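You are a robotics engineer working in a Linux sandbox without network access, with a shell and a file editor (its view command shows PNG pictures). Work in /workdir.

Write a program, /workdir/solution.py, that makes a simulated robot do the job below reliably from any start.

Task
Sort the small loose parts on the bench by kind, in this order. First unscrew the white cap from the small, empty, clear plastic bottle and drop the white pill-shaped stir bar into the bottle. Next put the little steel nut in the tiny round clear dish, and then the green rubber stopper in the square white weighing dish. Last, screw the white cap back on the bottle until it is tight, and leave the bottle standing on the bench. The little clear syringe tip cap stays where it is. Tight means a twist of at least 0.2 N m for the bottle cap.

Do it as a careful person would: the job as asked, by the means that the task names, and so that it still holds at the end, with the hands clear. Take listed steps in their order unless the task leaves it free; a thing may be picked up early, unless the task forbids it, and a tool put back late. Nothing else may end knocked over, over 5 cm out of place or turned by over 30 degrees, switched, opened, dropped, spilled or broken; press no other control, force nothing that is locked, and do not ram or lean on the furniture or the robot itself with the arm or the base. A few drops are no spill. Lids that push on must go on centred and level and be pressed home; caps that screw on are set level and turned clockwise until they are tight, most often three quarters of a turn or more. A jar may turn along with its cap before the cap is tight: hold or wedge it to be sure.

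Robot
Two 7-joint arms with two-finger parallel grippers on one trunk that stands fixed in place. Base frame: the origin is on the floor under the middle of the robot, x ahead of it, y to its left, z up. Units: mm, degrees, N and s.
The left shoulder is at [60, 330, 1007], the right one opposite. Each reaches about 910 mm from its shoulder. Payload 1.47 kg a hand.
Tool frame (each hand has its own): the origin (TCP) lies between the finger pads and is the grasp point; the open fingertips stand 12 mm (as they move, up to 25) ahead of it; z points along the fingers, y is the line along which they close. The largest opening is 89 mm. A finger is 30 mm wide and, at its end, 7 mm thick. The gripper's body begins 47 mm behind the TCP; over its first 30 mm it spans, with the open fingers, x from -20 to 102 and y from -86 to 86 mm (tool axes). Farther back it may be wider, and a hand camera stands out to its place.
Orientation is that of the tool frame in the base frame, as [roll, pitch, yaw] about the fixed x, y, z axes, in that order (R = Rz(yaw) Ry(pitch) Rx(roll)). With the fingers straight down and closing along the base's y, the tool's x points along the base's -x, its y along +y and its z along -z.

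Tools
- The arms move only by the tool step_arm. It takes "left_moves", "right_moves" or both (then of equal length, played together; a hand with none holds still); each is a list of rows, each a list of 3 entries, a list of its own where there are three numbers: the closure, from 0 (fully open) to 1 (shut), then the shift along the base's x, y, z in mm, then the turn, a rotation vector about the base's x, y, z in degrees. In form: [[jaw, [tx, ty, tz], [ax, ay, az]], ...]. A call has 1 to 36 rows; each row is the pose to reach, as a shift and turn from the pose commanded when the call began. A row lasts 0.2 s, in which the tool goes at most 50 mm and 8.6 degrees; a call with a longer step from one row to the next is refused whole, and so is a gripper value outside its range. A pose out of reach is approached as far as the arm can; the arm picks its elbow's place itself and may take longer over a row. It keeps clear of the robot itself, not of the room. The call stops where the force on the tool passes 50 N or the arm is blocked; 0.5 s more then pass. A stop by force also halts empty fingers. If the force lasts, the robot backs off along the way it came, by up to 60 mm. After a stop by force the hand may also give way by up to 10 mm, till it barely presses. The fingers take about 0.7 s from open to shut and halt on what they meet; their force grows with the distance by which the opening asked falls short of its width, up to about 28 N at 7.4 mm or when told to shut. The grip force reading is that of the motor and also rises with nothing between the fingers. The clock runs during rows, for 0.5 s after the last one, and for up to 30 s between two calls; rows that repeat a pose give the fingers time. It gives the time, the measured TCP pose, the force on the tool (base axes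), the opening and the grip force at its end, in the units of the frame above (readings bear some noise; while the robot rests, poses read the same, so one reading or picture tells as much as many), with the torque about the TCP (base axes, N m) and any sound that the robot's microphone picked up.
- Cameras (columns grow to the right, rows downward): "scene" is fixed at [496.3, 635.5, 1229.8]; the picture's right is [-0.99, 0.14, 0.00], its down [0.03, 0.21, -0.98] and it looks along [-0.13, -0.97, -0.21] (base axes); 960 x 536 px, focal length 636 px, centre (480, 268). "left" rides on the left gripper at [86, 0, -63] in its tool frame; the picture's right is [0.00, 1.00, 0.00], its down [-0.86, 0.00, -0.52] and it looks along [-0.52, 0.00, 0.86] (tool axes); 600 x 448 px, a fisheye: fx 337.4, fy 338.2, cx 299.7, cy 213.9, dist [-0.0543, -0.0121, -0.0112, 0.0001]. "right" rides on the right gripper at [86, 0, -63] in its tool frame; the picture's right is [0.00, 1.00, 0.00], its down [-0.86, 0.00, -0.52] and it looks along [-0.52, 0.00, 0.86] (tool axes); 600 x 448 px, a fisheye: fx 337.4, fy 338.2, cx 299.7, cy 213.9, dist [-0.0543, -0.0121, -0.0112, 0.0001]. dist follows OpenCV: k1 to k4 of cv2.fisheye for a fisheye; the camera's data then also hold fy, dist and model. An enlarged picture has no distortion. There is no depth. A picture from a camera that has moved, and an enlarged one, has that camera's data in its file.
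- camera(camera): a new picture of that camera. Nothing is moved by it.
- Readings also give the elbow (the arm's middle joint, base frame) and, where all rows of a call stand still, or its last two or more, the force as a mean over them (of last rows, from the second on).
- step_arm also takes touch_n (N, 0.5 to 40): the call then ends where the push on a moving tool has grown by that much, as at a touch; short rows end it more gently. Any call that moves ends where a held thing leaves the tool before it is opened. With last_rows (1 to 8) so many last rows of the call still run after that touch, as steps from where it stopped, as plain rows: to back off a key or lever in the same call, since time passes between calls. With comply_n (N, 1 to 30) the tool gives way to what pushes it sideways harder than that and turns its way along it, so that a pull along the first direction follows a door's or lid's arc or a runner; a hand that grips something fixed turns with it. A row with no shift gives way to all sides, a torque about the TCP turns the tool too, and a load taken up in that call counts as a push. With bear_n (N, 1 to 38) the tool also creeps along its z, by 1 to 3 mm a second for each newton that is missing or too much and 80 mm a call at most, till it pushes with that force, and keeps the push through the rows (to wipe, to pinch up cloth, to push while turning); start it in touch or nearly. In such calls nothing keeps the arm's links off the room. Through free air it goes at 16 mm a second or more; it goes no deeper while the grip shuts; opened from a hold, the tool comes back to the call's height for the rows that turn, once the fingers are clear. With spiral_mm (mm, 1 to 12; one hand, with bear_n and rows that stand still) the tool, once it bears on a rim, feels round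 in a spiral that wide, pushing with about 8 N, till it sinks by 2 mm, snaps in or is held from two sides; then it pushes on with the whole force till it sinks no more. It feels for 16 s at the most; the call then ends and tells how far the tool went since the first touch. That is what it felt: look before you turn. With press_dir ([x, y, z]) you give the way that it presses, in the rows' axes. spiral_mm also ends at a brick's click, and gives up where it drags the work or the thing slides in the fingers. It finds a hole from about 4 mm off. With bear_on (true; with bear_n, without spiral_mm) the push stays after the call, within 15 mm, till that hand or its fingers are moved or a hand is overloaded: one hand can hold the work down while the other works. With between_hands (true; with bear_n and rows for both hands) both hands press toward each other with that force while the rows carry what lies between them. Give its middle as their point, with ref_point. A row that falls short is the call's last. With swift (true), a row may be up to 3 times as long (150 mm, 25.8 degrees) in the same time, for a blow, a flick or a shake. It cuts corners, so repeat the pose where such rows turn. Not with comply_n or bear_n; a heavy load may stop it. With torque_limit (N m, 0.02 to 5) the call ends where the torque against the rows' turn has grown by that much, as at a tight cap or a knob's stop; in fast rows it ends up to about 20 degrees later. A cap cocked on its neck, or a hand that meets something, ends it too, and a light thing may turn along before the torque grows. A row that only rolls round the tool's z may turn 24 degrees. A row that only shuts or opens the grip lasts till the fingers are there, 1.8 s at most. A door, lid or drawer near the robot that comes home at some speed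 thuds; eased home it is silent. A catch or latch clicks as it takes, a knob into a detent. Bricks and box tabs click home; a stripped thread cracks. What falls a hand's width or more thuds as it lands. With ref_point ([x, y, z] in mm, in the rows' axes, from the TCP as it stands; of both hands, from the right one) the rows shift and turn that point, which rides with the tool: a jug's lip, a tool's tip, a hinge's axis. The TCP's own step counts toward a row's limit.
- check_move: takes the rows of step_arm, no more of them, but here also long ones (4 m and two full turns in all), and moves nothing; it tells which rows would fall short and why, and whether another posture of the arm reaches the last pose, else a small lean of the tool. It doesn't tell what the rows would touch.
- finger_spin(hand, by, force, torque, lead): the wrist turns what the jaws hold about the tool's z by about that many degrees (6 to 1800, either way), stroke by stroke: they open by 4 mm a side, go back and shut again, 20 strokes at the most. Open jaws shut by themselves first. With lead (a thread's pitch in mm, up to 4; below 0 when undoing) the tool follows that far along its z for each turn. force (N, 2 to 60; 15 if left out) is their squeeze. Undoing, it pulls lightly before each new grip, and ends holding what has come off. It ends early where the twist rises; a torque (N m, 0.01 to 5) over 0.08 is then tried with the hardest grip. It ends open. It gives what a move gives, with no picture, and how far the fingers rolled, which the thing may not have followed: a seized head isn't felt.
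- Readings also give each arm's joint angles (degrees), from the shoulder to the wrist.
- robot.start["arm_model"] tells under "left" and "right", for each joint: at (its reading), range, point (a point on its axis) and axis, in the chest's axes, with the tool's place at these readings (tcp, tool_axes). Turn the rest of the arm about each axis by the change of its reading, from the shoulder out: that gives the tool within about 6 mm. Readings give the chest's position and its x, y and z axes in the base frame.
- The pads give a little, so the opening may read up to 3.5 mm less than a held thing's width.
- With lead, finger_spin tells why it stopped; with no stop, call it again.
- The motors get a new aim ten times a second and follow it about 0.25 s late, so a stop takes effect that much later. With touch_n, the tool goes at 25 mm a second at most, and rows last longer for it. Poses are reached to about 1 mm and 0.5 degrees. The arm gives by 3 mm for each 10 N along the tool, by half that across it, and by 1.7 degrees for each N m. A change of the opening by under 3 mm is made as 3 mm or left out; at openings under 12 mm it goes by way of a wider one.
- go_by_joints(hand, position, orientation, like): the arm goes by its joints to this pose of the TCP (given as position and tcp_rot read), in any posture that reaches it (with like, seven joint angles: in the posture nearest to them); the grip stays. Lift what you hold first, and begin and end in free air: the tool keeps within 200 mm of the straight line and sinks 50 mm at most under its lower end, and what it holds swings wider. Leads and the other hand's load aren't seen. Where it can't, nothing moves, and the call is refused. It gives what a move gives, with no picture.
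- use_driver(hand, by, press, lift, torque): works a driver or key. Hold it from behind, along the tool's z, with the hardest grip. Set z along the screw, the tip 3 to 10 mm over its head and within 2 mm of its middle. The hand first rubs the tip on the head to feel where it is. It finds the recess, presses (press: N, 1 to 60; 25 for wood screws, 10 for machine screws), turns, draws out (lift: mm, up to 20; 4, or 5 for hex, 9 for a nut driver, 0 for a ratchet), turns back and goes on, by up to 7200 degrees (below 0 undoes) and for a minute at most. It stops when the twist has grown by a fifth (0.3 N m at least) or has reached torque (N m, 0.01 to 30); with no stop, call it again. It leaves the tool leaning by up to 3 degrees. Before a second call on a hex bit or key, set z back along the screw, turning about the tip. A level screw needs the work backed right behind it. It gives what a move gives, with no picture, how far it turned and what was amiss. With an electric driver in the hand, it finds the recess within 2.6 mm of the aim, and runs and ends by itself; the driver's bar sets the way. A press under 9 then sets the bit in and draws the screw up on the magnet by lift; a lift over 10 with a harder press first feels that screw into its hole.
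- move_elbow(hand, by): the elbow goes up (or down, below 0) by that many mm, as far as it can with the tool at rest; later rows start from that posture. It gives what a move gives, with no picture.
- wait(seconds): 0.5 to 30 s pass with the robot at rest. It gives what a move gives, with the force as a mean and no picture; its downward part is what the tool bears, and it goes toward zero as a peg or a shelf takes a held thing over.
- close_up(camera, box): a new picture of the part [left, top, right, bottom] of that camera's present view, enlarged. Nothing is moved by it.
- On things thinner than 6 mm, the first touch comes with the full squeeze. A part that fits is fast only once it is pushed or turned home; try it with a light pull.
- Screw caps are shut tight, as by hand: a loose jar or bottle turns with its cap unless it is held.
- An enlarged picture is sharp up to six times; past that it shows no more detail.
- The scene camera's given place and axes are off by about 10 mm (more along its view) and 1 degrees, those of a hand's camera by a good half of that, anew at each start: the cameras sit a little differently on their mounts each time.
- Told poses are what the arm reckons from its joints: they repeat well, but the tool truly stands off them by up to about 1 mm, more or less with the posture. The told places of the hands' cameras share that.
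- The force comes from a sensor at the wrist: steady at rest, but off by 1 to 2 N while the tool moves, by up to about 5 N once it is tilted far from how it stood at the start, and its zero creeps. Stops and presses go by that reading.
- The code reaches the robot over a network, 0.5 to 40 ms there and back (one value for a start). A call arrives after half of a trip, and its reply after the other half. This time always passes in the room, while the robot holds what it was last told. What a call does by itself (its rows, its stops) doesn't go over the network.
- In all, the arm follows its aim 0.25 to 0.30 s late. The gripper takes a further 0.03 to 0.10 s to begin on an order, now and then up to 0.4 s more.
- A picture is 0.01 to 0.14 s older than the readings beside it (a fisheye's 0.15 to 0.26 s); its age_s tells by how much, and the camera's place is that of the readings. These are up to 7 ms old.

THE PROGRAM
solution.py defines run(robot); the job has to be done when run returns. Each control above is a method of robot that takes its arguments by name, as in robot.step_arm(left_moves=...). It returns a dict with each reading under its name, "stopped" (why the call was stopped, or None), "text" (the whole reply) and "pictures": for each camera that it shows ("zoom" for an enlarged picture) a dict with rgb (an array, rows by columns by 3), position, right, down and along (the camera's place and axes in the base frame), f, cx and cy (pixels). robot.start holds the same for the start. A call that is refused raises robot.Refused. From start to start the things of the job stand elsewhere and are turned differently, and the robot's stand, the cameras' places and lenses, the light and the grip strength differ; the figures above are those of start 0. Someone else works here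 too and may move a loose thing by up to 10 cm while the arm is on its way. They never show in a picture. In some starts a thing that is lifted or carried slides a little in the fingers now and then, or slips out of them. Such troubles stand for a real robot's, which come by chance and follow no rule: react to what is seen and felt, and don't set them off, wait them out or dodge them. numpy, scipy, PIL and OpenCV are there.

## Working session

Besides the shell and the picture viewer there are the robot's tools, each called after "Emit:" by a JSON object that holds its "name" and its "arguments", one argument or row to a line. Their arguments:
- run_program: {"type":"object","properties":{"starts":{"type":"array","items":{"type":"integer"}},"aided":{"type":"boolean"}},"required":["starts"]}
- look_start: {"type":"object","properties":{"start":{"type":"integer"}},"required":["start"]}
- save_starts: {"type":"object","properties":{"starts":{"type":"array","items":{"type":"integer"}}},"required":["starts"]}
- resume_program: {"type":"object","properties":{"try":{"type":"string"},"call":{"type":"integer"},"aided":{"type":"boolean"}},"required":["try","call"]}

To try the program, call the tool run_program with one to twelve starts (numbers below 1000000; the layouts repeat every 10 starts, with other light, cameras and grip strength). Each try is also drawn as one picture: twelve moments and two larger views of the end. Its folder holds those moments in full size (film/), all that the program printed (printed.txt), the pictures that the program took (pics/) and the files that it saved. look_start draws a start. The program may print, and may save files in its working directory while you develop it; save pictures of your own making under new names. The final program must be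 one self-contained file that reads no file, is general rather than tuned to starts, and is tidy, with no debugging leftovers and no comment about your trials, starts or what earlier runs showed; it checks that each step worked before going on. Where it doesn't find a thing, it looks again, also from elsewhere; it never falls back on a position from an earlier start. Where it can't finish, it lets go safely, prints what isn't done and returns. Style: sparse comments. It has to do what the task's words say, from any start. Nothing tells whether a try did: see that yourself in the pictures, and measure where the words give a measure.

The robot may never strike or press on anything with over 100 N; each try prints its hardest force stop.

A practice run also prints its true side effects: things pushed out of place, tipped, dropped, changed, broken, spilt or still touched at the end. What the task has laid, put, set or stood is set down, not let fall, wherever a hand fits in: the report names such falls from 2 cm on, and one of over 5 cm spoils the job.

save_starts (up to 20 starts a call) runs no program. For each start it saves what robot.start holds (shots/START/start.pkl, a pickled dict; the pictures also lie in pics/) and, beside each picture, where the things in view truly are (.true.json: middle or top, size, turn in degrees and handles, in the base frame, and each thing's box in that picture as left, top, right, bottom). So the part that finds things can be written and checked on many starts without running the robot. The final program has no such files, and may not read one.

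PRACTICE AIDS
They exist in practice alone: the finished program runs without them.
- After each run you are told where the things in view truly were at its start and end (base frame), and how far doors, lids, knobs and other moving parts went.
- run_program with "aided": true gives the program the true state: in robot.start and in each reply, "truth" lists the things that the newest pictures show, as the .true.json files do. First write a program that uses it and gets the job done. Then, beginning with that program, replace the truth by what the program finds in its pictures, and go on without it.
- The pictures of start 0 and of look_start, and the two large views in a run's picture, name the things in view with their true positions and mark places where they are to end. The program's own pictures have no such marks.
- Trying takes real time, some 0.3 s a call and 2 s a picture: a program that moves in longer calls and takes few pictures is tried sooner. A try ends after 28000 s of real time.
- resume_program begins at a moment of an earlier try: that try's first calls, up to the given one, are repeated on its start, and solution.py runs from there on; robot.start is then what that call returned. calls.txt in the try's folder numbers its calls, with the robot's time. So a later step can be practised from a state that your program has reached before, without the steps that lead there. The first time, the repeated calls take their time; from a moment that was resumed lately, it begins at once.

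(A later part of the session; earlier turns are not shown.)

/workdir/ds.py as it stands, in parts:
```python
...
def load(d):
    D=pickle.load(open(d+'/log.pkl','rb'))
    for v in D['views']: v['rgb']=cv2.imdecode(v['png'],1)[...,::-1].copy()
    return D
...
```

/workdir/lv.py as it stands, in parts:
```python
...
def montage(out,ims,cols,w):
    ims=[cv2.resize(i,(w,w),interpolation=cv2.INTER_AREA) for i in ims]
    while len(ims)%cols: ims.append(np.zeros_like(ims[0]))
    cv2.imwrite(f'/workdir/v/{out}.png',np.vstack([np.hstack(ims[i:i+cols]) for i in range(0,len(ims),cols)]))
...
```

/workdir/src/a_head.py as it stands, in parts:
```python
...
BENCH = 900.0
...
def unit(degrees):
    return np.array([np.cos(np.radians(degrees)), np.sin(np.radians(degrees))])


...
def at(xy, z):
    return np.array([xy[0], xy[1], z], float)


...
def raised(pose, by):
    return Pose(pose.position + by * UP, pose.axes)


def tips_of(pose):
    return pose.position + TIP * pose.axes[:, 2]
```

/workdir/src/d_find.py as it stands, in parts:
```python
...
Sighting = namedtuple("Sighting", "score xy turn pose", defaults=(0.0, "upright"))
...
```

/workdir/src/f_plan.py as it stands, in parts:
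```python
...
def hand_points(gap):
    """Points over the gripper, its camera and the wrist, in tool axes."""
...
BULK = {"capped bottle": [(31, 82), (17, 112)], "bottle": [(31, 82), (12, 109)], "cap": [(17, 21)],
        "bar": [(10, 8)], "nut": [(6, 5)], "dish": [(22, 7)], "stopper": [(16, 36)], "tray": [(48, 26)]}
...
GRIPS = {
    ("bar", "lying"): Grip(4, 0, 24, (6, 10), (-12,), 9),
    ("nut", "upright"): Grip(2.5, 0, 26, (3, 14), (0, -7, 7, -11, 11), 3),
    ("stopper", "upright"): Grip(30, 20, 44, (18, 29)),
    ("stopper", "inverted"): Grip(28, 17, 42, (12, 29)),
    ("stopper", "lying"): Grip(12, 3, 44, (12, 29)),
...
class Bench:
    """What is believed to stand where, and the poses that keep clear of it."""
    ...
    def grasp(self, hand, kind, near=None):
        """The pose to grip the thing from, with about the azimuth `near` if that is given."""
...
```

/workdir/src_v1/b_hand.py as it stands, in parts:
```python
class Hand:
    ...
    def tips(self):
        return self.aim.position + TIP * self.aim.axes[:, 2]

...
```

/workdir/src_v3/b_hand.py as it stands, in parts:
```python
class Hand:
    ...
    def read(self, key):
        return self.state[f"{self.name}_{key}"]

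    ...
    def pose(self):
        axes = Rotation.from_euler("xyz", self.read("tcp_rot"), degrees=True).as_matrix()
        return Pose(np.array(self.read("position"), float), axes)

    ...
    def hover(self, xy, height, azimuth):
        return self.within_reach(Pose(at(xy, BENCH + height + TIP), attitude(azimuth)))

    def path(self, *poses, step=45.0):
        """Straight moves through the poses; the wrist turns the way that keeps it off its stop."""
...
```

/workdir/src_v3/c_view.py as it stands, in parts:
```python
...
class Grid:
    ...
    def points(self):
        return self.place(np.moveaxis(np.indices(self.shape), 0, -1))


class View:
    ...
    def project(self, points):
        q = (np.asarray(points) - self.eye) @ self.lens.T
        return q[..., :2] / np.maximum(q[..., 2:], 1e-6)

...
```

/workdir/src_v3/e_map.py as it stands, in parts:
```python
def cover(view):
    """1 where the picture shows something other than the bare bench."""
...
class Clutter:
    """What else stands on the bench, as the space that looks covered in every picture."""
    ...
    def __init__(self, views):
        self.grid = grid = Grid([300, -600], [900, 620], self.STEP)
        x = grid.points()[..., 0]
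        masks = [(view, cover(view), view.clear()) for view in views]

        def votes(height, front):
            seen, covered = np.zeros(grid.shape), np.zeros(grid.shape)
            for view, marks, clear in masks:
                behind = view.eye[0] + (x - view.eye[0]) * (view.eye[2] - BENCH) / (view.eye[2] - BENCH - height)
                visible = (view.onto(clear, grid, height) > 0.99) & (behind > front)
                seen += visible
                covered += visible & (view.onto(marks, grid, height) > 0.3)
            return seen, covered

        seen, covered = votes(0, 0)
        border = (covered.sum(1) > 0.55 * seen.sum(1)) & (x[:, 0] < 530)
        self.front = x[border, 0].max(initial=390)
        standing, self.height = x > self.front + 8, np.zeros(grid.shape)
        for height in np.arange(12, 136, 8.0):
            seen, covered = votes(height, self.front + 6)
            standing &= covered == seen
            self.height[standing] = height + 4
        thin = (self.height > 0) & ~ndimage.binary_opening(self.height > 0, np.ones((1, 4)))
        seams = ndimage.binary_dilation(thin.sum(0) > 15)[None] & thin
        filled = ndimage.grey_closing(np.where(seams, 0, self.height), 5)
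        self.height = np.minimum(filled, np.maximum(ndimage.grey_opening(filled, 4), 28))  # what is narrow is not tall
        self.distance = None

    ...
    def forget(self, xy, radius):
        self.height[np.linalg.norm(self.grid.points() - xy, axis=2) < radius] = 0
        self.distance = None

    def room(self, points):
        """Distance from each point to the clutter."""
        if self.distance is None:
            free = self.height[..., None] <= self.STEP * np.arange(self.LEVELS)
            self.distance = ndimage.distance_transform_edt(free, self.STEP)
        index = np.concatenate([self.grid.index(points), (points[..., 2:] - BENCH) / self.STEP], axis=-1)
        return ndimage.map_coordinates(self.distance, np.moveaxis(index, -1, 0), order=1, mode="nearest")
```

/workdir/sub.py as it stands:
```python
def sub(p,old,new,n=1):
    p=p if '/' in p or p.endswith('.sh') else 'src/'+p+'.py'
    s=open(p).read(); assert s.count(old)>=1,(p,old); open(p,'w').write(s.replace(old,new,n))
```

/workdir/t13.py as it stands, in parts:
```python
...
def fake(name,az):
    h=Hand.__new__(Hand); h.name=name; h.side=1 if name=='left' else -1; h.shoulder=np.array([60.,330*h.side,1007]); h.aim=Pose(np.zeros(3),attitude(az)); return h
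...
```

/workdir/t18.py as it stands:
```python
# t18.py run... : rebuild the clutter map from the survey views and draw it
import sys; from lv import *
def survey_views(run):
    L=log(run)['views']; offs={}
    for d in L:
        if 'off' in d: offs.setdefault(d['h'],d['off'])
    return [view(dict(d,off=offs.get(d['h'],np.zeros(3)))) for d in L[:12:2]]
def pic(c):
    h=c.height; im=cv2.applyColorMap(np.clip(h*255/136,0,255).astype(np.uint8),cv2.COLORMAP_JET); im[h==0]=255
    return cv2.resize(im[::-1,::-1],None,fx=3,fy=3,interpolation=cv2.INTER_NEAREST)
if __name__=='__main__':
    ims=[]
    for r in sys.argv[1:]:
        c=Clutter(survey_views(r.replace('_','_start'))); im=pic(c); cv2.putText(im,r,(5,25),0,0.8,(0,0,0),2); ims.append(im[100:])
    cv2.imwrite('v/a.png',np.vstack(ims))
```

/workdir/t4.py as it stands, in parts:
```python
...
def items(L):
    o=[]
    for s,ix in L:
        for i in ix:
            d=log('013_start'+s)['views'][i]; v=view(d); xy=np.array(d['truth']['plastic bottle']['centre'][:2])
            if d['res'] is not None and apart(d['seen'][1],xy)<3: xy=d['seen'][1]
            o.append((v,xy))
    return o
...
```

View /workdir/v/a.png

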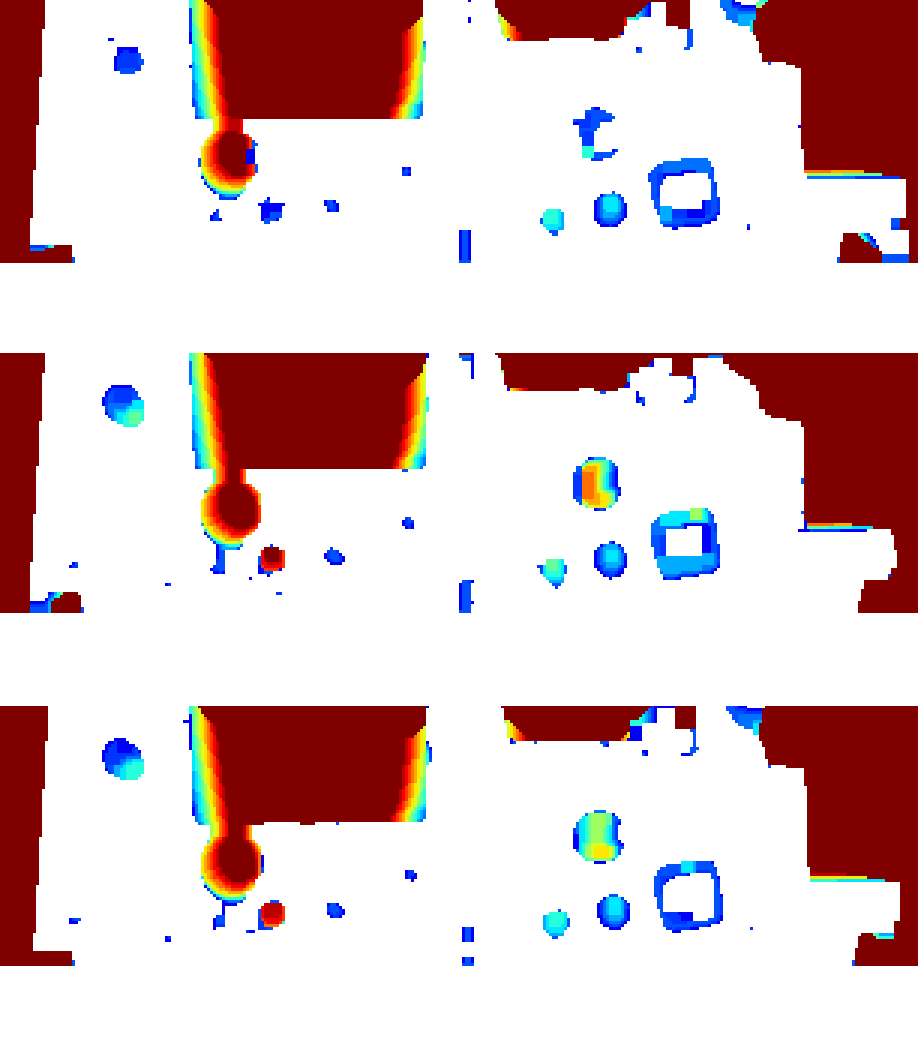

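```bash
cd /workdir && cat > t19.py <<'EOF'
# heights that the map gives at the tube and the beaker, for all logged runs
import glob,json,os,sys; from t18 import *
from multiprocessing import Pool
def truth(s):
    T={}
    for f in glob.glob(f'shots/{s%10}/pics/*.true.json'):
        j=json.load(open(f)); 
        for t in (j if isinstance(j,list) else j.get('things',j)): T[t['name']]=t
    return T
def one(r):
    s=int(r.split('start')[1]); T=truth(s); c=Clutter(survey_views(r)); P=c.grid.points(); out=[]
    for n,rad in (('tube cap',20),('glass beaker',40)):
        if n in T:
            m=np.linalg.norm(P-T[n]['centre'][:2],axis=2)<rad; out.append(f"{n} {T[n]['centre']} max {c.height[m].max():.0f} cells>80: {(c.height[m]>80).sum()} cells>0 {(c.height[m]>0).sum()}")
    return r,out
if __name__=='__main__':
    R=sorted(os.path.basename(d) for p in sys.argv[1:] for d in glob.glob(f'runs/{p}_start*'))
    for r,o in Pool(6).map(one,R): print(r,*o)
EOF
ls shots/1/pics; python3 t19.py 022 027 032
```

```text
000_left.json
000_left.png
000_left.true.json
000_right.json
000_right.png
000_right.true.json
000_scene.json
000_scene.png
000_scene.true.json
022_start200 tube cap [491.0, 310.0, 993.0] max 136 cells>80: 65 cells>0 65
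022_start201 tube cap [491.0, 260.0, 993.0] max 128 cells>80: 57 cells>0 70
022_start202 tube cap [491.0, 310.0, 993.0] max 128 cells>80: 61 cells>0 69
022_start203 tube cap [541.0, 310.0, 993.0] max 136 cells>80: 65 cells>0 65 glass beaker [608.0, 363.0, 945.0] max 136 cells>80: 294 cells>0 297
022_start204 tube cap [541.0, 360.0, 993.0] max 112 cells>80: 45 cells>0 60
022_start205 tube cap [541.0, 310.0, 993.0] max 120 cells>80: 47 cells>0 63
022_start206 tube cap [541.0, 310.0, 993.0] max 136 cells>80: 61 cells>0 67 glass beaker [608.0, 363.0, 945.0] max 136 cells>80: 302 cells>0 302
022_start207 tube cap [541.0, 310.0, 993.0] max 136 cells>80: 70 cells>0 70 glass beaker [608.0, 363.0, 945.0] max 136 cells>80: 299 cells>0 300
022_start208 tube cap [541.0, 260.0, 993.0] max 120 cells>80: 52 cells>0 58 glass beaker [608.0, 313.0, 945.0] max 136 cells>80: 302 cells>0 302
022_start209 tube cap [491.0, 360.0, 993.0] max 120 cells>80: 43 cells>0 61
027_start210 tube cap [491.0, 310.0, 993.0] max 136 cells>80: 62 cells>0 65
027_start211 tube cap [491.0, 260.0, 993.0] max 136 cells>80: 57 cells>0 69
027_start212 tube cap [491.0, 310.0, 993.0] max 128 cells>80: 61 cells>0 66
027_start213 tube cap [541.0, 310.0, 993.0] max 136 cells>80: 62 cells>0 66 glass beaker [608.0, 363.0, 945.0] max 136 cells>80: 292 cells>0 293
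027_start214 tube cap [541.0, 360.0, 993.0] max 136 cells>80: 71 cells>0 71
027_start215 tube cap [541.0, 310.0, 993.0] max 128 cells>80: 39 cells>0 48
027_start216 tube cap [541.0, 310.0, 993.0] max 136 cells>80: 64 cells>0 70 glass beaker [608.0, 363.0, 945.0] max 136 cells>80: 305 cells>0 305
027_start217 tube cap [541.0, 310.0, 993.0] max 136 cells>80: 58 cells>0 67 glass beaker [608.0, 363.0, 945.0] max 136 cells>80: 300 cells>0 305
027_start218 tube cap [541.0, 260.0, 993.0] max 40 cells>80: 0 cells>0 45 glass beaker [608.0, 313.0, 945.0] max 136 cells>80: 259 cells>0 264
027_start219 tube cap [491.0, 360.0, 993.0] max 128 cells>80: 57 cells>0 64
027_start224 tube cap [541.0, 360.0, 993.0] max 128 cells>80: 64 cells>0 70
032_start230 tube cap [491.0, 310.0, 993.0] max 112 cells>80: 58 cells>0 65
032_start231 tube cap [491.0, 260.0, 993.0] max 28 cells>80: 0 cells>0 47
032_start232 tube cap [491.0, 310.0, 993.0] max 128 cells>80: 56 cells>0 63
032_start233 tube cap [541.0, 310.0, 993.0] max 128 cells>80: 45 cells>0 53 glass beaker [608.0, 363.0, 945.0] max 136 cells>80: 265 cells>0 301
032_start234 tube cap [541.0, 360.0, 993.0] max 128 cells>80: 57 cells>0 67
032_start235 tube cap [541.0, 310.0, 993.0] max 136 cells>80: 69 cells>0 69
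032_start236 tube cap [541.0, 310.0, 993.0] max 136 cells>80: 58 cells>0 59 glass beaker [608.0, 363.0, 945.0] max 136 cells>80: 300 cells>0 302
032_start237 tube cap [541.0, 310.0, 993.0] max 136 cells>80: 70 cells>0 70 glass beaker [608.0, 363.0, 945.0] max 136 cells>80: 309 cells>0 310
032_start238 tube cap [541.0, 260.0, 993.0] max 120 cells>80: 52 cells>0 67 glass beaker [608.0, 313.0, 945.0] max 136 cells>80: 304 cells>0 304
032_start239 tube cap [491.0, 360.0, 993.0] max 136 cells>80: 56 cells>0 67
```

```bash
cd /workdir && cat > t20.py <<'EOF'
from t18 import *
ims=[]
for r,xy in (('032_start231',(491,260)),('027_start218',(541,260))):
    for v in survey_views(r)[0::2]:
        m=cover(v); im=v.rgb[...,::-1].copy(); im[m>0]=0.75*im[m>0]+0.25*np.array([0,0,255])
        for h in range(0,136,8): cv2.circle(im,tuple(int(a) for a in v.project(at(xy,900+h))),2,(0,160,0),-1)
        ims.append(im.astype(np.uint8))
montage('a',ims,3,480)
EOF
python3 t20.py
```

```text
(no output)
```

View /workdir/v/a.png

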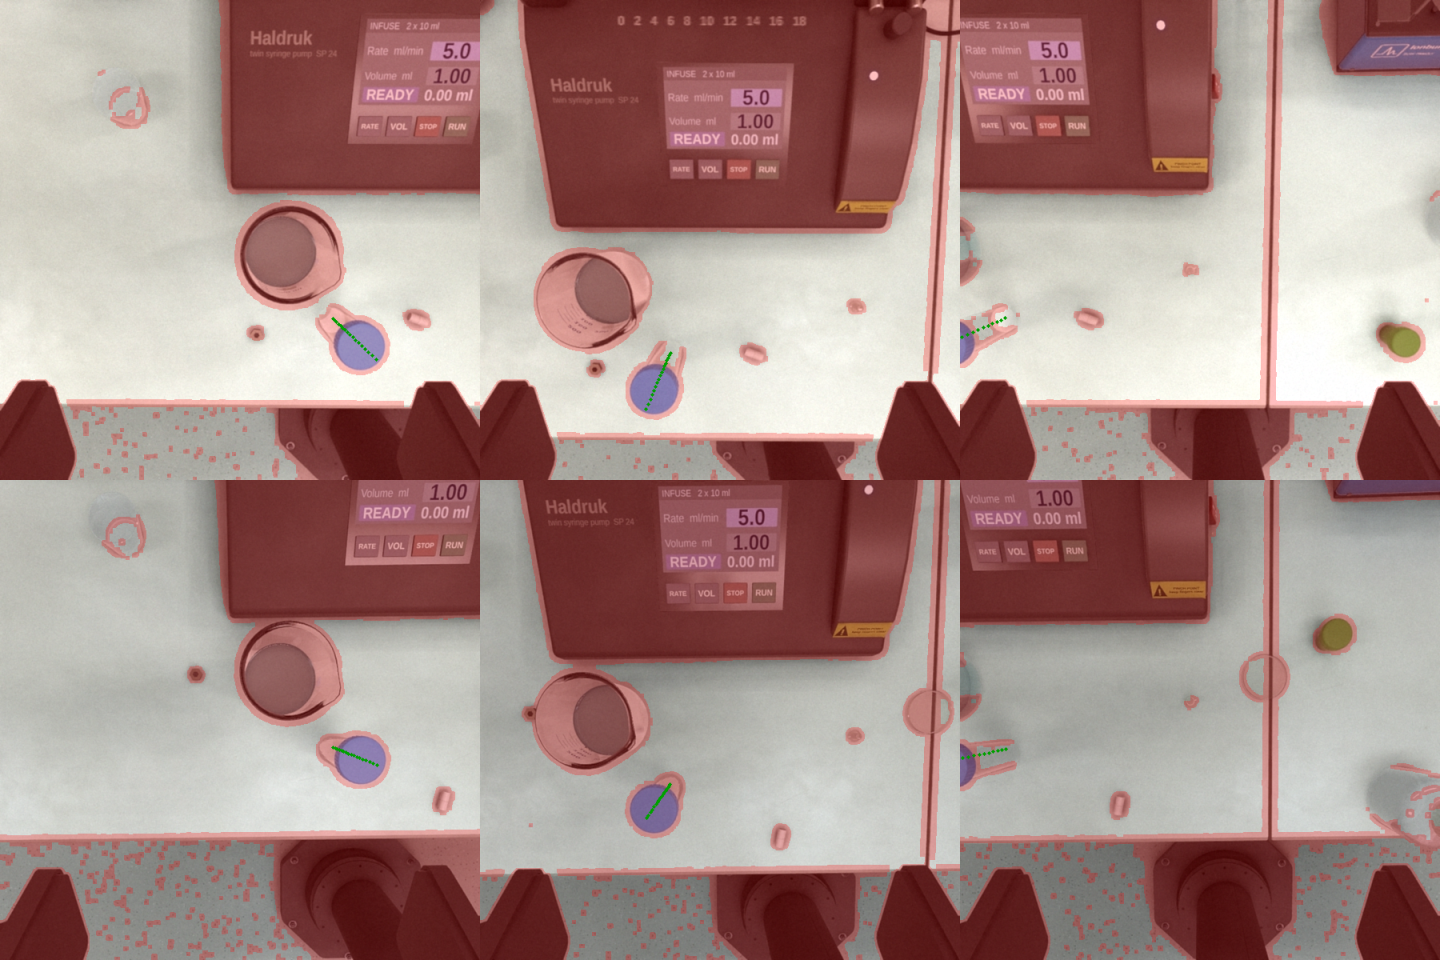

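```bash
cd /workdir && cp -r src src_v4 && python3 - <<'EOF'
from sub import sub
sub('e_map','''        standing, self.height = x > self.front + 8, np.zeros(grid.shape)
        for height in np.arange(12, 136, 8.0):
            seen, covered = votes(height, self.front + 6)
            standing &= covered == seen
            self.height[standing] = height + 4
''','''        levels, self.height = np.zeros(grid.shape), np.zeros(grid.shape)
        for level, height in enumerate(np.arange(12, 136, 8.0), 1):
            seen, covered = votes(height, self.front + 6)
            solid = (covered == seen) & (x > self.front + 8) & ((seen > 1) | (levels == level - 1))
            levels += solid
            self.height[solid & (levels > 0.45 * level)] = height + 4  # the foot of a clear thing may not show
''')
EOF
python3 t19.py 022 027 032 | cut -c1-90; python3 t18.py 032_231 027_218 022_201 032_233
```

```text
022_start200 tube cap [491.0, 310.0, 993.0] max 136 cells>80: 78 cells>0 78
022_start201 tube cap [491.0, 260.0, 993.0] max 136 cells>80: 74 cells>0 75
022_start202 tube cap [491.0, 310.0, 993.0] max 136 cells>80: 79 cells>0 79
022_start203 tube cap [541.0, 310.0, 993.0] max 136 cells>80: 79 cells>0 79 glass beaker [
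022_start204 tube cap [541.0, 360.0, 993.0] max 136 cells>80: 68 cells>0 71
022_start205 tube cap [541.0, 310.0, 993.0] max 136 cells>80: 75 cells>0 77
022_start206 tube cap [541.0, 310.0, 993.0] max 136 cells>80: 78 cells>0 78 glass beaker [
022_start207 tube cap [541.0, 310.0, 993.0] max 136 cells>80: 78 cells>0 78 glass beaker [
022_start208 tube cap [541.0, 260.0, 993.0] max 136 cells>80: 76 cells>0 76 glass beaker [
022_start209 tube cap [491.0, 360.0, 993.0] max 120 cells>80: 43 cells>0 67
027_start210 tube cap [491.0, 310.0, 993.0] max 136 cells>80: 76 cells>0 78
027_start211 tube cap [491.0, 260.0, 993.0] max 136 cells>80: 73 cells>0 74
027_start212 tube cap [491.0, 310.0, 993.0] max 136 cells>80: 80 cells>0 80
027_start213 tube cap [541.0, 310.0, 993.0] max 136 cells>80: 77 cells>0 77 glass beaker [
027_start214 tube cap [541.0, 360.0, 993.0] max 136 cells>80: 76 cells>0 76
027_start215 tube cap [541.0, 310.0, 993.0] max 136 cells>80: 79 cells>0 79
027_start216 tube cap [541.0, 310.0, 993.0] max 136 cells>80: 80 cells>0 80 glass beaker [
027_start217 tube cap [541.0, 310.0, 993.0] max 136 cells>80: 76 cells>0 77 glass beaker [
027_start218 tube cap [541.0, 260.0, 993.0] max 136 cells>80: 71 cells>0 72 glass beaker [
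027_start219 tube cap [491.0, 360.0, 993.0] max 136 cells>80: 64 cells>0 67
027_start224 tube cap [541.0, 360.0, 993.0] max 136 cells>80: 76 cells>0 76
032_start230 tube cap [491.0, 310.0, 993.0] max 136 cells>80: 79 cells>0 79
032_start231 tube cap [491.0, 260.0, 993.0] max 136 cells>80: 70 cells>0 70
032_start232 tube cap [491.0, 310.0, 993.0] max 136 cells>80: 72 cells>0 73
032_start233 tube cap [541.0, 310.0, 993.0] max 136 cells>80: 75 cells>0 78 glass beaker [
032_start234 tube cap [541.0, 360.0, 993.0] max 136 cells>80: 76 cells>0 76
032_start235 tube cap [541.0, 310.0, 993.0] max 136 cells>80: 80 cells>0 80
032_start236 tube cap [541.0, 310.0, 993.0] max 136 cells>80: 80 cells>0 80 glass beaker [
032_start237 tube cap [541.0, 310.0, 993.0] max 136 cells>80: 80 cells>0 80 glass beaker [
032_start238 tube cap [541.0, 260.0, 993.0] max 136 cells>80: 76 cells>0 76 glass beaker [
032_start239 tube cap [491.0, 360.0, 993.0] max 136 cells>80: 66 cells>0 70
```

View /workdir/v/a.png

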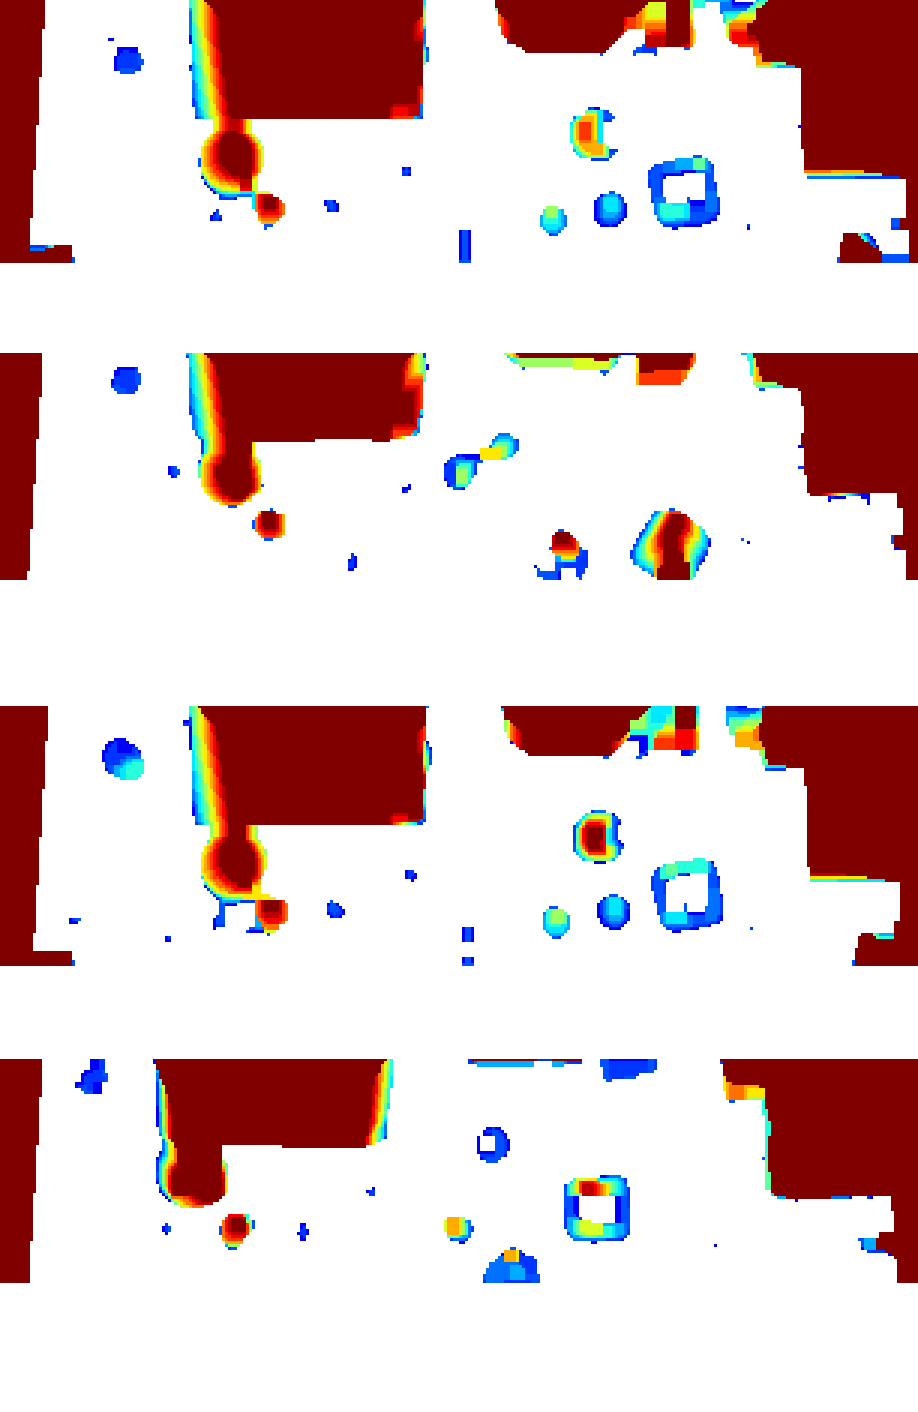

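```bash
cd /workdir && cat t13.py; nproc; ls -d runs/0*_start* | wc -l; for d in runs/0{1,2,3}*_start*; do [ -f $d/log.pkl ] && echo -n "$(basename $d) "; done
```

```text
# offline planner check for a nut near the pump
from lv import *
import types,sys
def clutter_of(run):
    L=log(run)['views']; vs=[d for d in L if d['tag']=='survey'][::2]
    off={h:next((d['off'] for d in L if d.get('off') is not None and d['h']==h),np.zeros(3)) for h in('left','right')}
    return Clutter([view(dict(d,off=off[d['h']])) for d in vs])
def fake(name,az):
    h=Hand.__new__(Hand); h.name=name; h.side=1 if name=='left' else -1; h.shoulder=np.array([60.,330*h.side,1007]); h.aim=Pose(np.zeros(3),attitude(az)); return h
if __name__=='__main__':
    c=clutter_of('019_start110'); i,j=c.grid.index([590,155]).astype(int)
    print([ (int(c.grid.place((k,j))[0]),int(c.height[k,j])) for k in range(i,i+32,1)])
    b=Bench(); b.clutter=c
    for xy in [(602.5,155.7),(609,155),(609,200),(609,280),(595,200),(640,97),(680,95)]:
        b.things['nut']=Sighting(1,np.array(xy,float))
        for n in('left','right'):
            p=b.grasp(fake(n,0),'nut')
            if p.pose is None: print(xy,n,'none'); continue
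            az,ln=azimuth_and_lean(p.pose.axes); o=p.pose.axes.T@(at(xy,902.5)-p.pose.position)
            print(xy,n,f'cost {p.cost:.2f} az {az:.0f} pitch {ln@unit(az):.0f} roll {ln@unit(az+90):.0f}',o.round(1),p.pose.position.round())
    im=np.clip(c.height*1.9,0,255).astype(np.uint8)[::-1,::-1]; cv2.imwrite('v/a.png',cv2.resize(cv2.applyColorMap(im,cv2.COLORMAP_TURBO),None,fx=3,fy=3,interpolation=0))
2
111
012_start0 012_start11 012_start25 012_start27 012_start3 012_start39 012_start42 012_start48 012_start54 012_start56 013_start0 013_start2 013_start3 013_start7 014_start101 014_start102 014_start103 014_start104 014_start105 014_start106 014_start107 014_start108 014_start109 015_start106 015_start108 015_start109 015_start110 015_start111 015_start112 015_start113 015_start114 016_start115 016_start116 016_start117 016_start118 017_start119 017_start120 017_start121 019_start109 019_start110 019_start113 019_start121 020_start109 020_start110 020_start121 020_start122 020_start123 020_start124 020_start125 020_start126 021_start131 021_start132 021_start133 021_start135 021_start137 021_start138 022_start200 022_start201 022_start202 022_start203 022_start204 022_start205 022_start206 022_start207 022_start208 022_start209 027_start210 027_start211 027_start212 027_start213 027_start214 027_start215 027_start216 027_start217 027_start218 027_start219 027_start224 028_start216 029_start216 030_start216 031_start216 032_start230 032_start231 032_start232 032_start233 032_start234 032_start235 032_start236 032_start237 032_start238 032_start239 
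```

```bash
cd /workdir && cat > t21.py <<'EOF'
# old against new clutter map: how far the true tube/beaker stick out, and what the planner makes of it
import glob,os,sys,re,json; from t18 import *; from t13 import fake; from t19 import truth
from multiprocessing import Pool
old=dict(ns); exec(open('src_v4/e_map.py').read(),old)
def cyl(xy,r,z0,z1): return np.array([at(np.array(xy[:2])+r*unit(a),900+z) for a in range(0,360,20) for z in np.linspace(z0,z1,4)])
def one(r):
    s=int(r.split('start')[1]); T=truth(s); V=survey_views(r)
    line=[l for l in open(f'runs/{r}/trace.txt') if 'front' in l and 'cam' in l][0]
    th={k.strip():np.array([float(a),float(b)]) for k,a,b in re.findall(r'([a-z ]+):[\d.]+\[ *(-?[\d.]+) +(-?[\d.]+)\]',line)}
    th={('bottle' if 'capped' in k else k):v for k,v in th.items()}
    L=log(r)['views']; turns={}
    for d in L:
        if d.get('name') in ('bar','tray') and d.get('seen'): turns.setdefault(d['name'],d['seen'][2])
    tube=T['tube cap']['centre']; bk=np.array(tube)+[67,53,0]; out=[]
    for C in (old['Clutter'],Clutter):
        c=C(V); b=Bench(); b.clutter=c
        for k,xy in th.items():
            if k in BULK: c.forget(xy,BULK[k][0][0]*1.3+10); b.things[k]=Sighting(1,xy,turns.get(k,0),'lying' if k=='bar' else 'upright')
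        o=[c.room(cyl(tube,16,20,100)).max(),c.room(cyl(bk,34,10,90)).max()]
        for k in ('bar','nut','stopper'):
            o.append(min(b.grasp(fake(n,0),k).cost for n in ('left','right')) if k in th else np.nan)
        for k in ('dish','tray','bottle'):
            o.append(c.room(cyl(th[k],30,30,80)).min() if k in th else np.nan)
        out.append(o)
    return r,np.array(out)
if __name__=='__main__':
    R=sorted(os.path.basename(d) for p in sys.argv[1:] for d in glob.glob(f'runs/{p}_start*'))
    np.set_printoptions(precision=2,suppress=True,linewidth=200)
    for r,o in Pool(2).imap(one,R): print(r[:3]+r[9:],'out',o[0,:2].round(),o[1,:2].round(),'cost',o[0,2:5],o[1,2:5],'room',o[0,5:].round(),o[1,5:].round(),flush=True)
EOF
time python3 t21.py 014 021 022 027 032
```

```text
014101 out [63.  4.] [4. 2.] cost [0.04 0.61 1.34] [0.04 0.77 1.34] room [10. 42. 89.] [10. 42. 89.]
014102 out [14.  0.] [2. 0.] cost [0.04 1.24 0.05] [0.04 1.6  0.05] room [25. 43. 59.] [17. 43. 59.]
014103 out [23.  2.] [4. 0.] cost [0.08 0.61 0.  ] [0.63 0.61 0.14] room [82. 43. 78.] [80. 43. 78.]
014104 out [8. 2.] [4. 1.] cost [0.54 0.   0.  ] [0.54 0.   0.  ] room [86. 43. 50.] [68. 43. 50.]
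014105 out [6. 0.] [2. 0.] cost [0.02 0.01 4.61] [0.02 0.04 4.61] room [35. 42. 46.] [35. 42. 46.]
014106 out [3. 0.] [0. 0.] cost [0.69 0.01 0.  ] [0.73 0.01 0.01] room [61. 43. 21.] [52. 43. 21.]
014107 out [66.  1.] [5. 0.] cost [0.07 0.   0.  ] [0.07 0.   0.  ] room [54. 44. 91.] [54. 44. 91.]
014108 out [64.  1.] [7. 1.] cost [0.   0.55 0.01] [0.   0.55 0.01] room [41. 43. 90.] [12. 43. 90.]
014109 out [4. 0.] [4. 0.] cost [0.01 1.81 0.  ] [0.06 1.81 0.  ] room [19. 43. 89.] [19. 43. 89.]
021131 out [4. 2.] [0. 2.] cost [0.05 0.96 0.  ] [0.1  1.03 0.  ] room [164. 135.  92.] [164. 135.  78.]
021132 out [4. 2.] [2. 1.] cost [0.03 0.17 0.03] [0.03 0.43 0.03] room [49. 95. 85.] [47. 95. 67.]
021133 out [6. 0.] [0. 0.] cost [0.31 0.66 0.01] [0.9  0.66 0.01] room [ 82. 134.  74.] [ 70. 134.  74.]
021135 out [5. 0.] [0. 0.] cost [0.02 0.04 0.  ] [0.02 0.07 0.  ] room [25. 73. 47.] [24. 70. 47.]
021137 out [4. 0.] [2. 0.] cost [0.07 0.   0.  ] [0.07 0.   0.  ] room [137.  58. 241.] [137.  52. 241.]
021138 out [8. 1.] [1. 1.] cost [0.   0.54 0.02] [0.   0.55 0.02] room [ 12. 171. 168.] [ 12. 171. 168.]
022200 out [3. 0.] [3. 0.] cost [0.32 0.01 0.01] [0.32 0.22 0.02] room [13. 68. 25.] [13. 65. 24.]
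022201 out [4. 0.] [1. 0.] cost [0.06 0.89 0.  ] [0.12 1.01 0.  ] room [155.  67.  92.] [155.  67.  77.]
022202 out [7. 0.] [0. 0.] cost [0.03 0.21 0.03] [0.03 0.33 0.04] room [48. 95. 85.] [10. 94. 68.]
022203 out [3. 0.] [0. 0.] cost [0.32 0.63 0.01] [0.7  0.63 0.01] room [ 89. 155.  88.] [86. 94. 25.]
022204 out [12. 20.] [4. 9.] cost [0.84 0.   0.  ] [0.97 0.   0.  ] room [ 82.  50. 166.] [ 82.  43. 146.]
022205 out [8. 5.] [3. 3.] cost [0.02 0.01 0.  ] [0.02 0.04 0.  ] room [129.  72. 110.] [12. 70. 96.]
022206 out [6. 0.] [1. 0.] cost [0.57 0.   0.02] [0.74 0.01 0.  ] room [ 68.  87. 165.] [ 63.  83. 161.]
022207 out [3. 1.] [1. 0.] cost [0.07 0.02 0.  ] [0.07 0.02 0.  ] room [ 46.  58. 140.] [ 46.  57. 136.]
022208 out [4. 1.] [0. 1.] cost [0.   0.65 0.02] [0.   0.66 0.03] room [ 13. 173. 164.] [ 13. 173. 164.]
022209 out [11.  2.] [11.  2.] cost [0.01 0.94 0.  ] [0.08 0.94 0.  ] room [ 55.  86. 115.] [ 55.  86. 115.]
027210 out [4. 1.] [2. 1.] cost [0.27 0.04 0.02] [0.27 0.04 0.02] room [11. 51. 22.] [11. 51. 22.]
027211 out [5. 0.] [1. 0.] cost [0.07 1.05 0.  ] [0.15 1.08 0.  ] room [157. 125.  93.] [157. 125.  74.]
027212 out [4. 1.] [1. 1.] cost [0.04 1.13 0.03] [0.04 1.26 0.03] room [49. 91. 82.] [46. 83. 65.]
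027213 out [6. 1.] [2. 0.] cost [0.37 0.59 0.01] [0.84 0.59 0.01] room [ 81. 135. 188.] [ 66. 134. 188.]
027214 out [3. 3.] [0. 3.] cost [0.85 0.   0.  ] [0.91 0.04 0.04] room [ 80.  50. 168.] [ 59.  43. 147.]
027215 out [14.  0.] [0. 0.] cost [0.02 0.01 0.  ] [0.02 0.06 0.  ] room [ 31.  73. 103.] [ 27.  73. 100.]
027216 out [3. 0.] [0. 0.] cost [0.56 0.   0.  ] [0.99 0.02 0.  ] room [ 68.  87. 165.] [ 64.  86. 162.]
027217 out [6. 3.] [3. 3.] cost [0.07 0.   0.  ] [0.07 0.   0.  ] room [138.  56. 139.] [138.  45. 139.]
027218 out [62. 14.] [4. 1.] cost [0.   0.64 0.01] [0.   0.64 0.12] room [ 43.  78. 195.] [ 11.  68. 149.]
027219 out [6. 0.] [4. 0.] cost [0.03 1.25 0.  ] [0.08 1.25 0.  ] room [ 56.  85. 115.] [ 56.  85. 115.]
027224 out [4. 0.] [0. 0.] cost [1.26 0.04 0.03] [1.3  0.04 0.03] room [ 54.  44. 167.] [ 51.  44. 152.]
032230 out [4. 1.] [1. 1.] cost [0.22 0.04 0.02] [0.22 0.04 0.02] room [ 74. 179. 134.] [ 74. 159. 131.]
032231 out [64. 12.] [2. 0.] cost [0.04 0.67 0.  ] [0.12 0.73 0.  ] room [157.  68.  93.] [157.  68.  77.]
032232 out [ 6. 20.] [4. 0.] cost [0.03 0.19 0.03] [0.03 0.48 0.03] room [49. 96. 84.] [47. 96. 66.]
032233 out [10. 10.] [3. 2.] cost [0.07 0.62 0.01] [0.71 0.62 0.01] room [ 82. 136. 185.] [ 74. 136. 185.]
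032234 out [8. 0.] [0. 0.] cost [1.05 0.   0.  ] [1.11 0.   0.  ] room [ 82.  50. 169.] [ 82.  45. 155.]
032235 out [3. 6.] [2. 0.] cost [0.02 0.04 0.  ] [0.02 0.07 0.  ] room [126.  75. 104.] [126.  73.  96.]
032236 out [6. 0.] [0. 0.] cost [0.53 0.01 0.  ] [0.8  0.01 0.  ] room [ 71.  89. 165.] [ 62.  84. 165.]
032237 out [2. 0.] [0. 0.] cost [0.07 0.   0.  ] [0.07 0.   0.  ] room [140.  57. 245.] [140.  56. 245.]
032238 out [4. 0.] [0. 0.] cost [0.   0.6  0.03] [0.   0.61 0.03] room [ 11. 172.  89.] [ 11. 172.  89.]
032239 out [8. 2.] [5. 2.] cost [0.01 1.01 0.  ] [0.08 1.01 0.  ] room [ 54. 104. 116.] [54. 92. 23.]
real	1m35.646s
user	3m4.054s
sys	0m3.868s
```

```bash
cd /workdir && python3 - <<'EOF'
import re
s=open('t21.py').read()
s=s.replace("""            o.append(min(b.grasp(fake(n,0),k).cost for n in ('left','right')) if k in th else np.nan)
""","""            if k not in th: o.append(np.nan); continue
            p=min((b.grasp(fake(n,0),k) for n in ('left','right')),key=lambda p:p.cost); P=p.pose.position+hand_points(GRIPS[k,b.things[k].pose].opening)@p.pose.axes.T
            o.append(min(99,*[np.hypot(np.maximum(0,np.linalg.norm(P[:,:2]-np.array(c_[:2]),axis=1)-r_),np.maximum(0,P[:,2]-900-h_)).min() for c_,r_,h_ in ((tube,17,100),(bk,36,90))]))
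""")
open('t21b.py','w').write(s)
EOF
python3 t21b.py 021 022 027 032 | cut -d' ' -f1,7- | sed 's/room.*//' ; python3 t18.py 032_233 027_216 022_202 022_203
```

```text
021131 cost [19.78 16.06 99.  ] [19.78 16.06 99.  ] 
021132 cost [85.89 99.   99.  ] [85.89 99.   99.  ] 
021133 cost [ 7.57 24.64 99.  ] [10.36 24.64 99.  ] 
021135 cost [51.92 23.02 99.  ] [51.92 27.04 99.  ] 
021137 cost [72.31 99.   99.  ] [72.31 99.   99.  ] 
021138 cost [35.5  17.21 99.  ] [35.5  17.21 99.  ] 
022200 cost [99. 99. 99.] [99. 99. 99.] 
022201 cost [18.85  3.85 99.  ] [18.85 16.95 99.  ] 
022202 cost [84.46 99.   99.  ] [84.46 99.   99.  ] 
022203 cost [10.47 25.57 99.  ] [ 8.24 25.57 99.  ] 
022204 cost [99. 99. 99.] [99. 99. 99.] 
022205 cost [56.92 14.77 99.  ] [56.92 22.14 99.  ] 
022206 cost [99.   48.73 99.  ] [99.   53.22 99.  ] 
022207 cost [66.79 99.   99.  ] [66.79 99.   99.  ] 
022208 cost [36.47 14.69 99.  ] [36.47 14.69 99.  ] 
022209  2.] cost [99.   12.16 99.  ] [99.   12.16 99.  ] 
027210 cost [99. 99. 99.] [99. 99. 99.] 
027211 cost [17.93 16.93 99.  ] [17.93 16.93 99.  ] 
027212 cost [44.95 99.   99.  ] [44.95 99.   99.  ] 
027213 cost [ 6.29 26.35 99.  ] [ 6.29 26.35 99.  ] 
027214 cost [99. 99. 99.] [99. 99. 99.] 
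027215 0.] cost [54.2  10.69 99.  ] [54.2  23.15 99.  ] 
027216 cost [99.   49.76 99.  ] [99.   55.85 99.  ] 
027217 cost [72.86 99.   99.  ] [72.86 99.   99.  ] 
027218 cost [34.42 19.51 99.  ] [34.42 19.51 99.  ] 
027219 cost [99.   12.57 99.  ] [99.   12.57 99.  ] 
027224 cost [99. 99. 99.] [99. 99. 99.] 
032230 cost [99. 99. 99.] [99. 99. 99.] 
032231 cost [14.82  6.77 99.  ] [14.82 16.84 99.  ] 
032232 0.] cost [81.82 99.   99.  ] [81.82 99.   99.  ] 
032233 cost [ 9.29 21.   99.  ] [12.47 21.   99.  ] 
032234 cost [99. 99. 99.] [99. 99. 99.] 
032235 cost [54.5  25.06 99.  ] [54.5  25.06 99.  ] 
032236 cost [99.   48.79 99.  ] [99.   51.36 99.  ] 
032237 cost [68.09 99.   99.  ] [68.09 99.   99.  ] 
032238 cost [36.47 15.95 99.  ] [36.47 15.95 99.  ] 
032239 cost [99.   12.05 99.  ] [99.   12.05 99.  ] 
```

View /workdir/v/a.png

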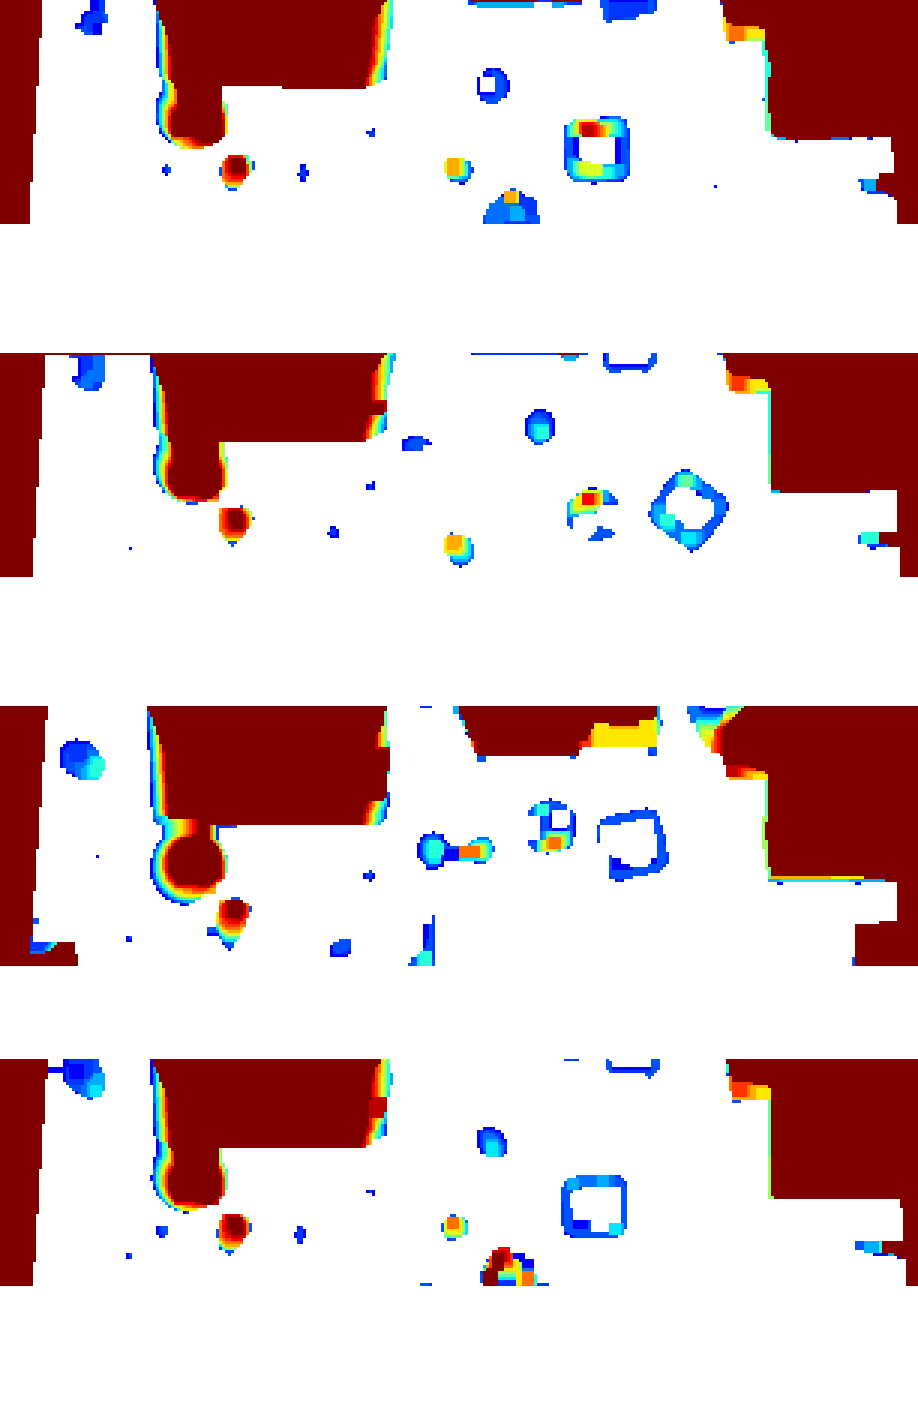

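```bash
cd /workdir && python3 - <<'EOF'
from sub import sub
sub('g_job','''        over = [hand.hover(tips, height, azimuth) for tips, azimuth in stations if tips[2] < BENCH + height - 5]
        return over + [goal]
''','''        rise = BENCH + height - tips_of(hand.aim)[2]
        over = [hand.hover(tips, height, azimuth) for tips, azimuth in stations if tips[2] < BENCH + height - 5]
        return [raised(hand.aim, min(rise, 70))] * int(rise > 5) + over + [goal]
''')
sub('f_plan','for position, axes in way) > 14:','for position, axes in way) > 18:')
EOF
grep -n -A14 'drop_bar' runs/032_start234/trace.txt | cut -c1-150 | head -8; grep -n -B12 -A12 'unchanged' runs/032_start234/trace.txt | cut -c1-170;  python3 lv.py araw 3 480 032_234:16,17,18,19,20,21
```

```text
62:drop_bar()
63-pick(l,bar)
64-    64 t120.5 st l [714.4, 60.6, 1084.1] az-80 ln16 g24.3 F[-0.3, 0.3, 0.8] Tz0.0   
65-  #14 sight(l,bar) half 110 -> moved 1.9 score 0.58 [722.2  57.1] lying turn 100
66-    67 t127.0 st l [723.4, 56.1, 978.2] az-80 ln24 g24.3 F[-0.5, -0.1, 0.5] Tz0.04 {'touch_n': 8}  
67-  #15 sight(l,bar) half 30 -> moved 1.2 score 0.63 [722.2  55.9] lying turn 100
68-    70 t129.6 st l [723.0, 56.6, 964.4] az-80 ln28 g24.3 F[-0.1, 0.3, 0.5] Tz0.0 {'touch_n': 8}  
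69-    71 t131.9 st l [723.0, 56.9, 929.4] az-80 ln28 g24.3 F[-0.7, 0.3, 0.9] Tz0.03 {'touch_n': 2} stopped in row 1 (left hand): the force on the too
68-    70 t129.6 st l [723.0, 56.6, 964.4] az-80 ln28 g24.3 F[-0.1, 0.3, 0.5] Tz0.0 {'touch_n': 8}  
69-    71 t131.9 st l [723.0, 56.9, 929.4] az-80 ln28 g24.3 F[-0.7, 0.3, 0.9] Tz0.03 {'touch_n': 2} stopped in row 1 (left hand): the force on the tool changed by as much
70-    72 t132.6 st l [723.1, 56.8, 929.4] az-80 ln28 g24.3 F[-0.7, 0.2, 0.7] Tz0.05   
71-    73 t134.0 st l [722.8, 56.7, 929.6] az-80 ln28 g8.0 F[-0.1, 0.0, 0.2] Tz0.02   
72-  carry2 131.74498104724748
73-    74 t136.8 st l [511.6, -125.3, 1087.0] az-45 ln25 g8.0 F[-0.5, 0.1, 0.6] Tz0.03   
74-  #16 sight(l,bottle) half 50 -> moved 0.6 score 0.66 [ 548.4 -160.3] upright turn 0
75-    77 t140.3 st l [536.9, -149.3, 1047.4] az-45 ln80 g8.0 F[-0.4, 0.3, 0.7] Tz0.02   
76-    78 t141.5 st l [536.7, -149.3, 1031.0] az-45 ln80 g8.0 F[-0.5, 0.0, 1.0] Tz0.06 {'touch_n': 2}  
77-    79 t142.7 st l [536.7, -149.3, 1031.0] az-45 ln80 g21.7 F[-0.7, 0.2, 0.8] Tz0.05   
78-    80 t145.1 st l [512.0, -125.5, 1086.5] az-45 ln25 g21.7 F[-0.1, -0.3, 0.5] Tz0.02   
79-  #17 sight(l,bottle) half 50 -> moved 0.6 score 0.67 [ 549.  -160.1] upright turn 0
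80:!!! unchanged
81-search(bar)
82-    83 t149.6 st l [379.7, 400.3, 1150.0] az-90 ln0 g21.7 F[-0.3, 0.2, 0.0] Tz0.01   
83-    84 t152.8 st r [500.0, -177.2, 1086.5] az19 ln25 g41.6 F[-1.2, -0.3, -0.4] Tz0.01   
84-  #18 sight(r,bar) half 60 -> NONE
85-    87 t155.4 st r [500.2, -177.1, 1147.2] az19 ln25 g41.6 F[-1.0, -0.6, -0.4] Tz0.02   
86-  #19 sight(r,bar) half 190 -> NONE
87-    90 t161.6 st r [573.8, -205.4, 1086.3] az119 ln25 g41.6 F[0.2, 1.4, -0.4] Tz0.05   
88-  #20 sight(r,bar) half 150 -> NONE
89-    93 t167.0 st r [555.7, -156.2, 1087.4] az16 ln4 g41.6 F[-0.3, -0.3, 0.0] Tz0.01   
90-    94 t170.8 st r [540.3, -109.9, 1087.2] az-81 ln25 g41.6 F[-0.6, -1.2, 0.2] Tz0.07   
91-  #21 sight(r,bar) half 150 -> NONE
92-    97 t177.8 st r [330.0, -500.4, 1179.4] az90 ln0 g41.6 F[-0.4, -0.2, -0.4] Tz0.0   
```

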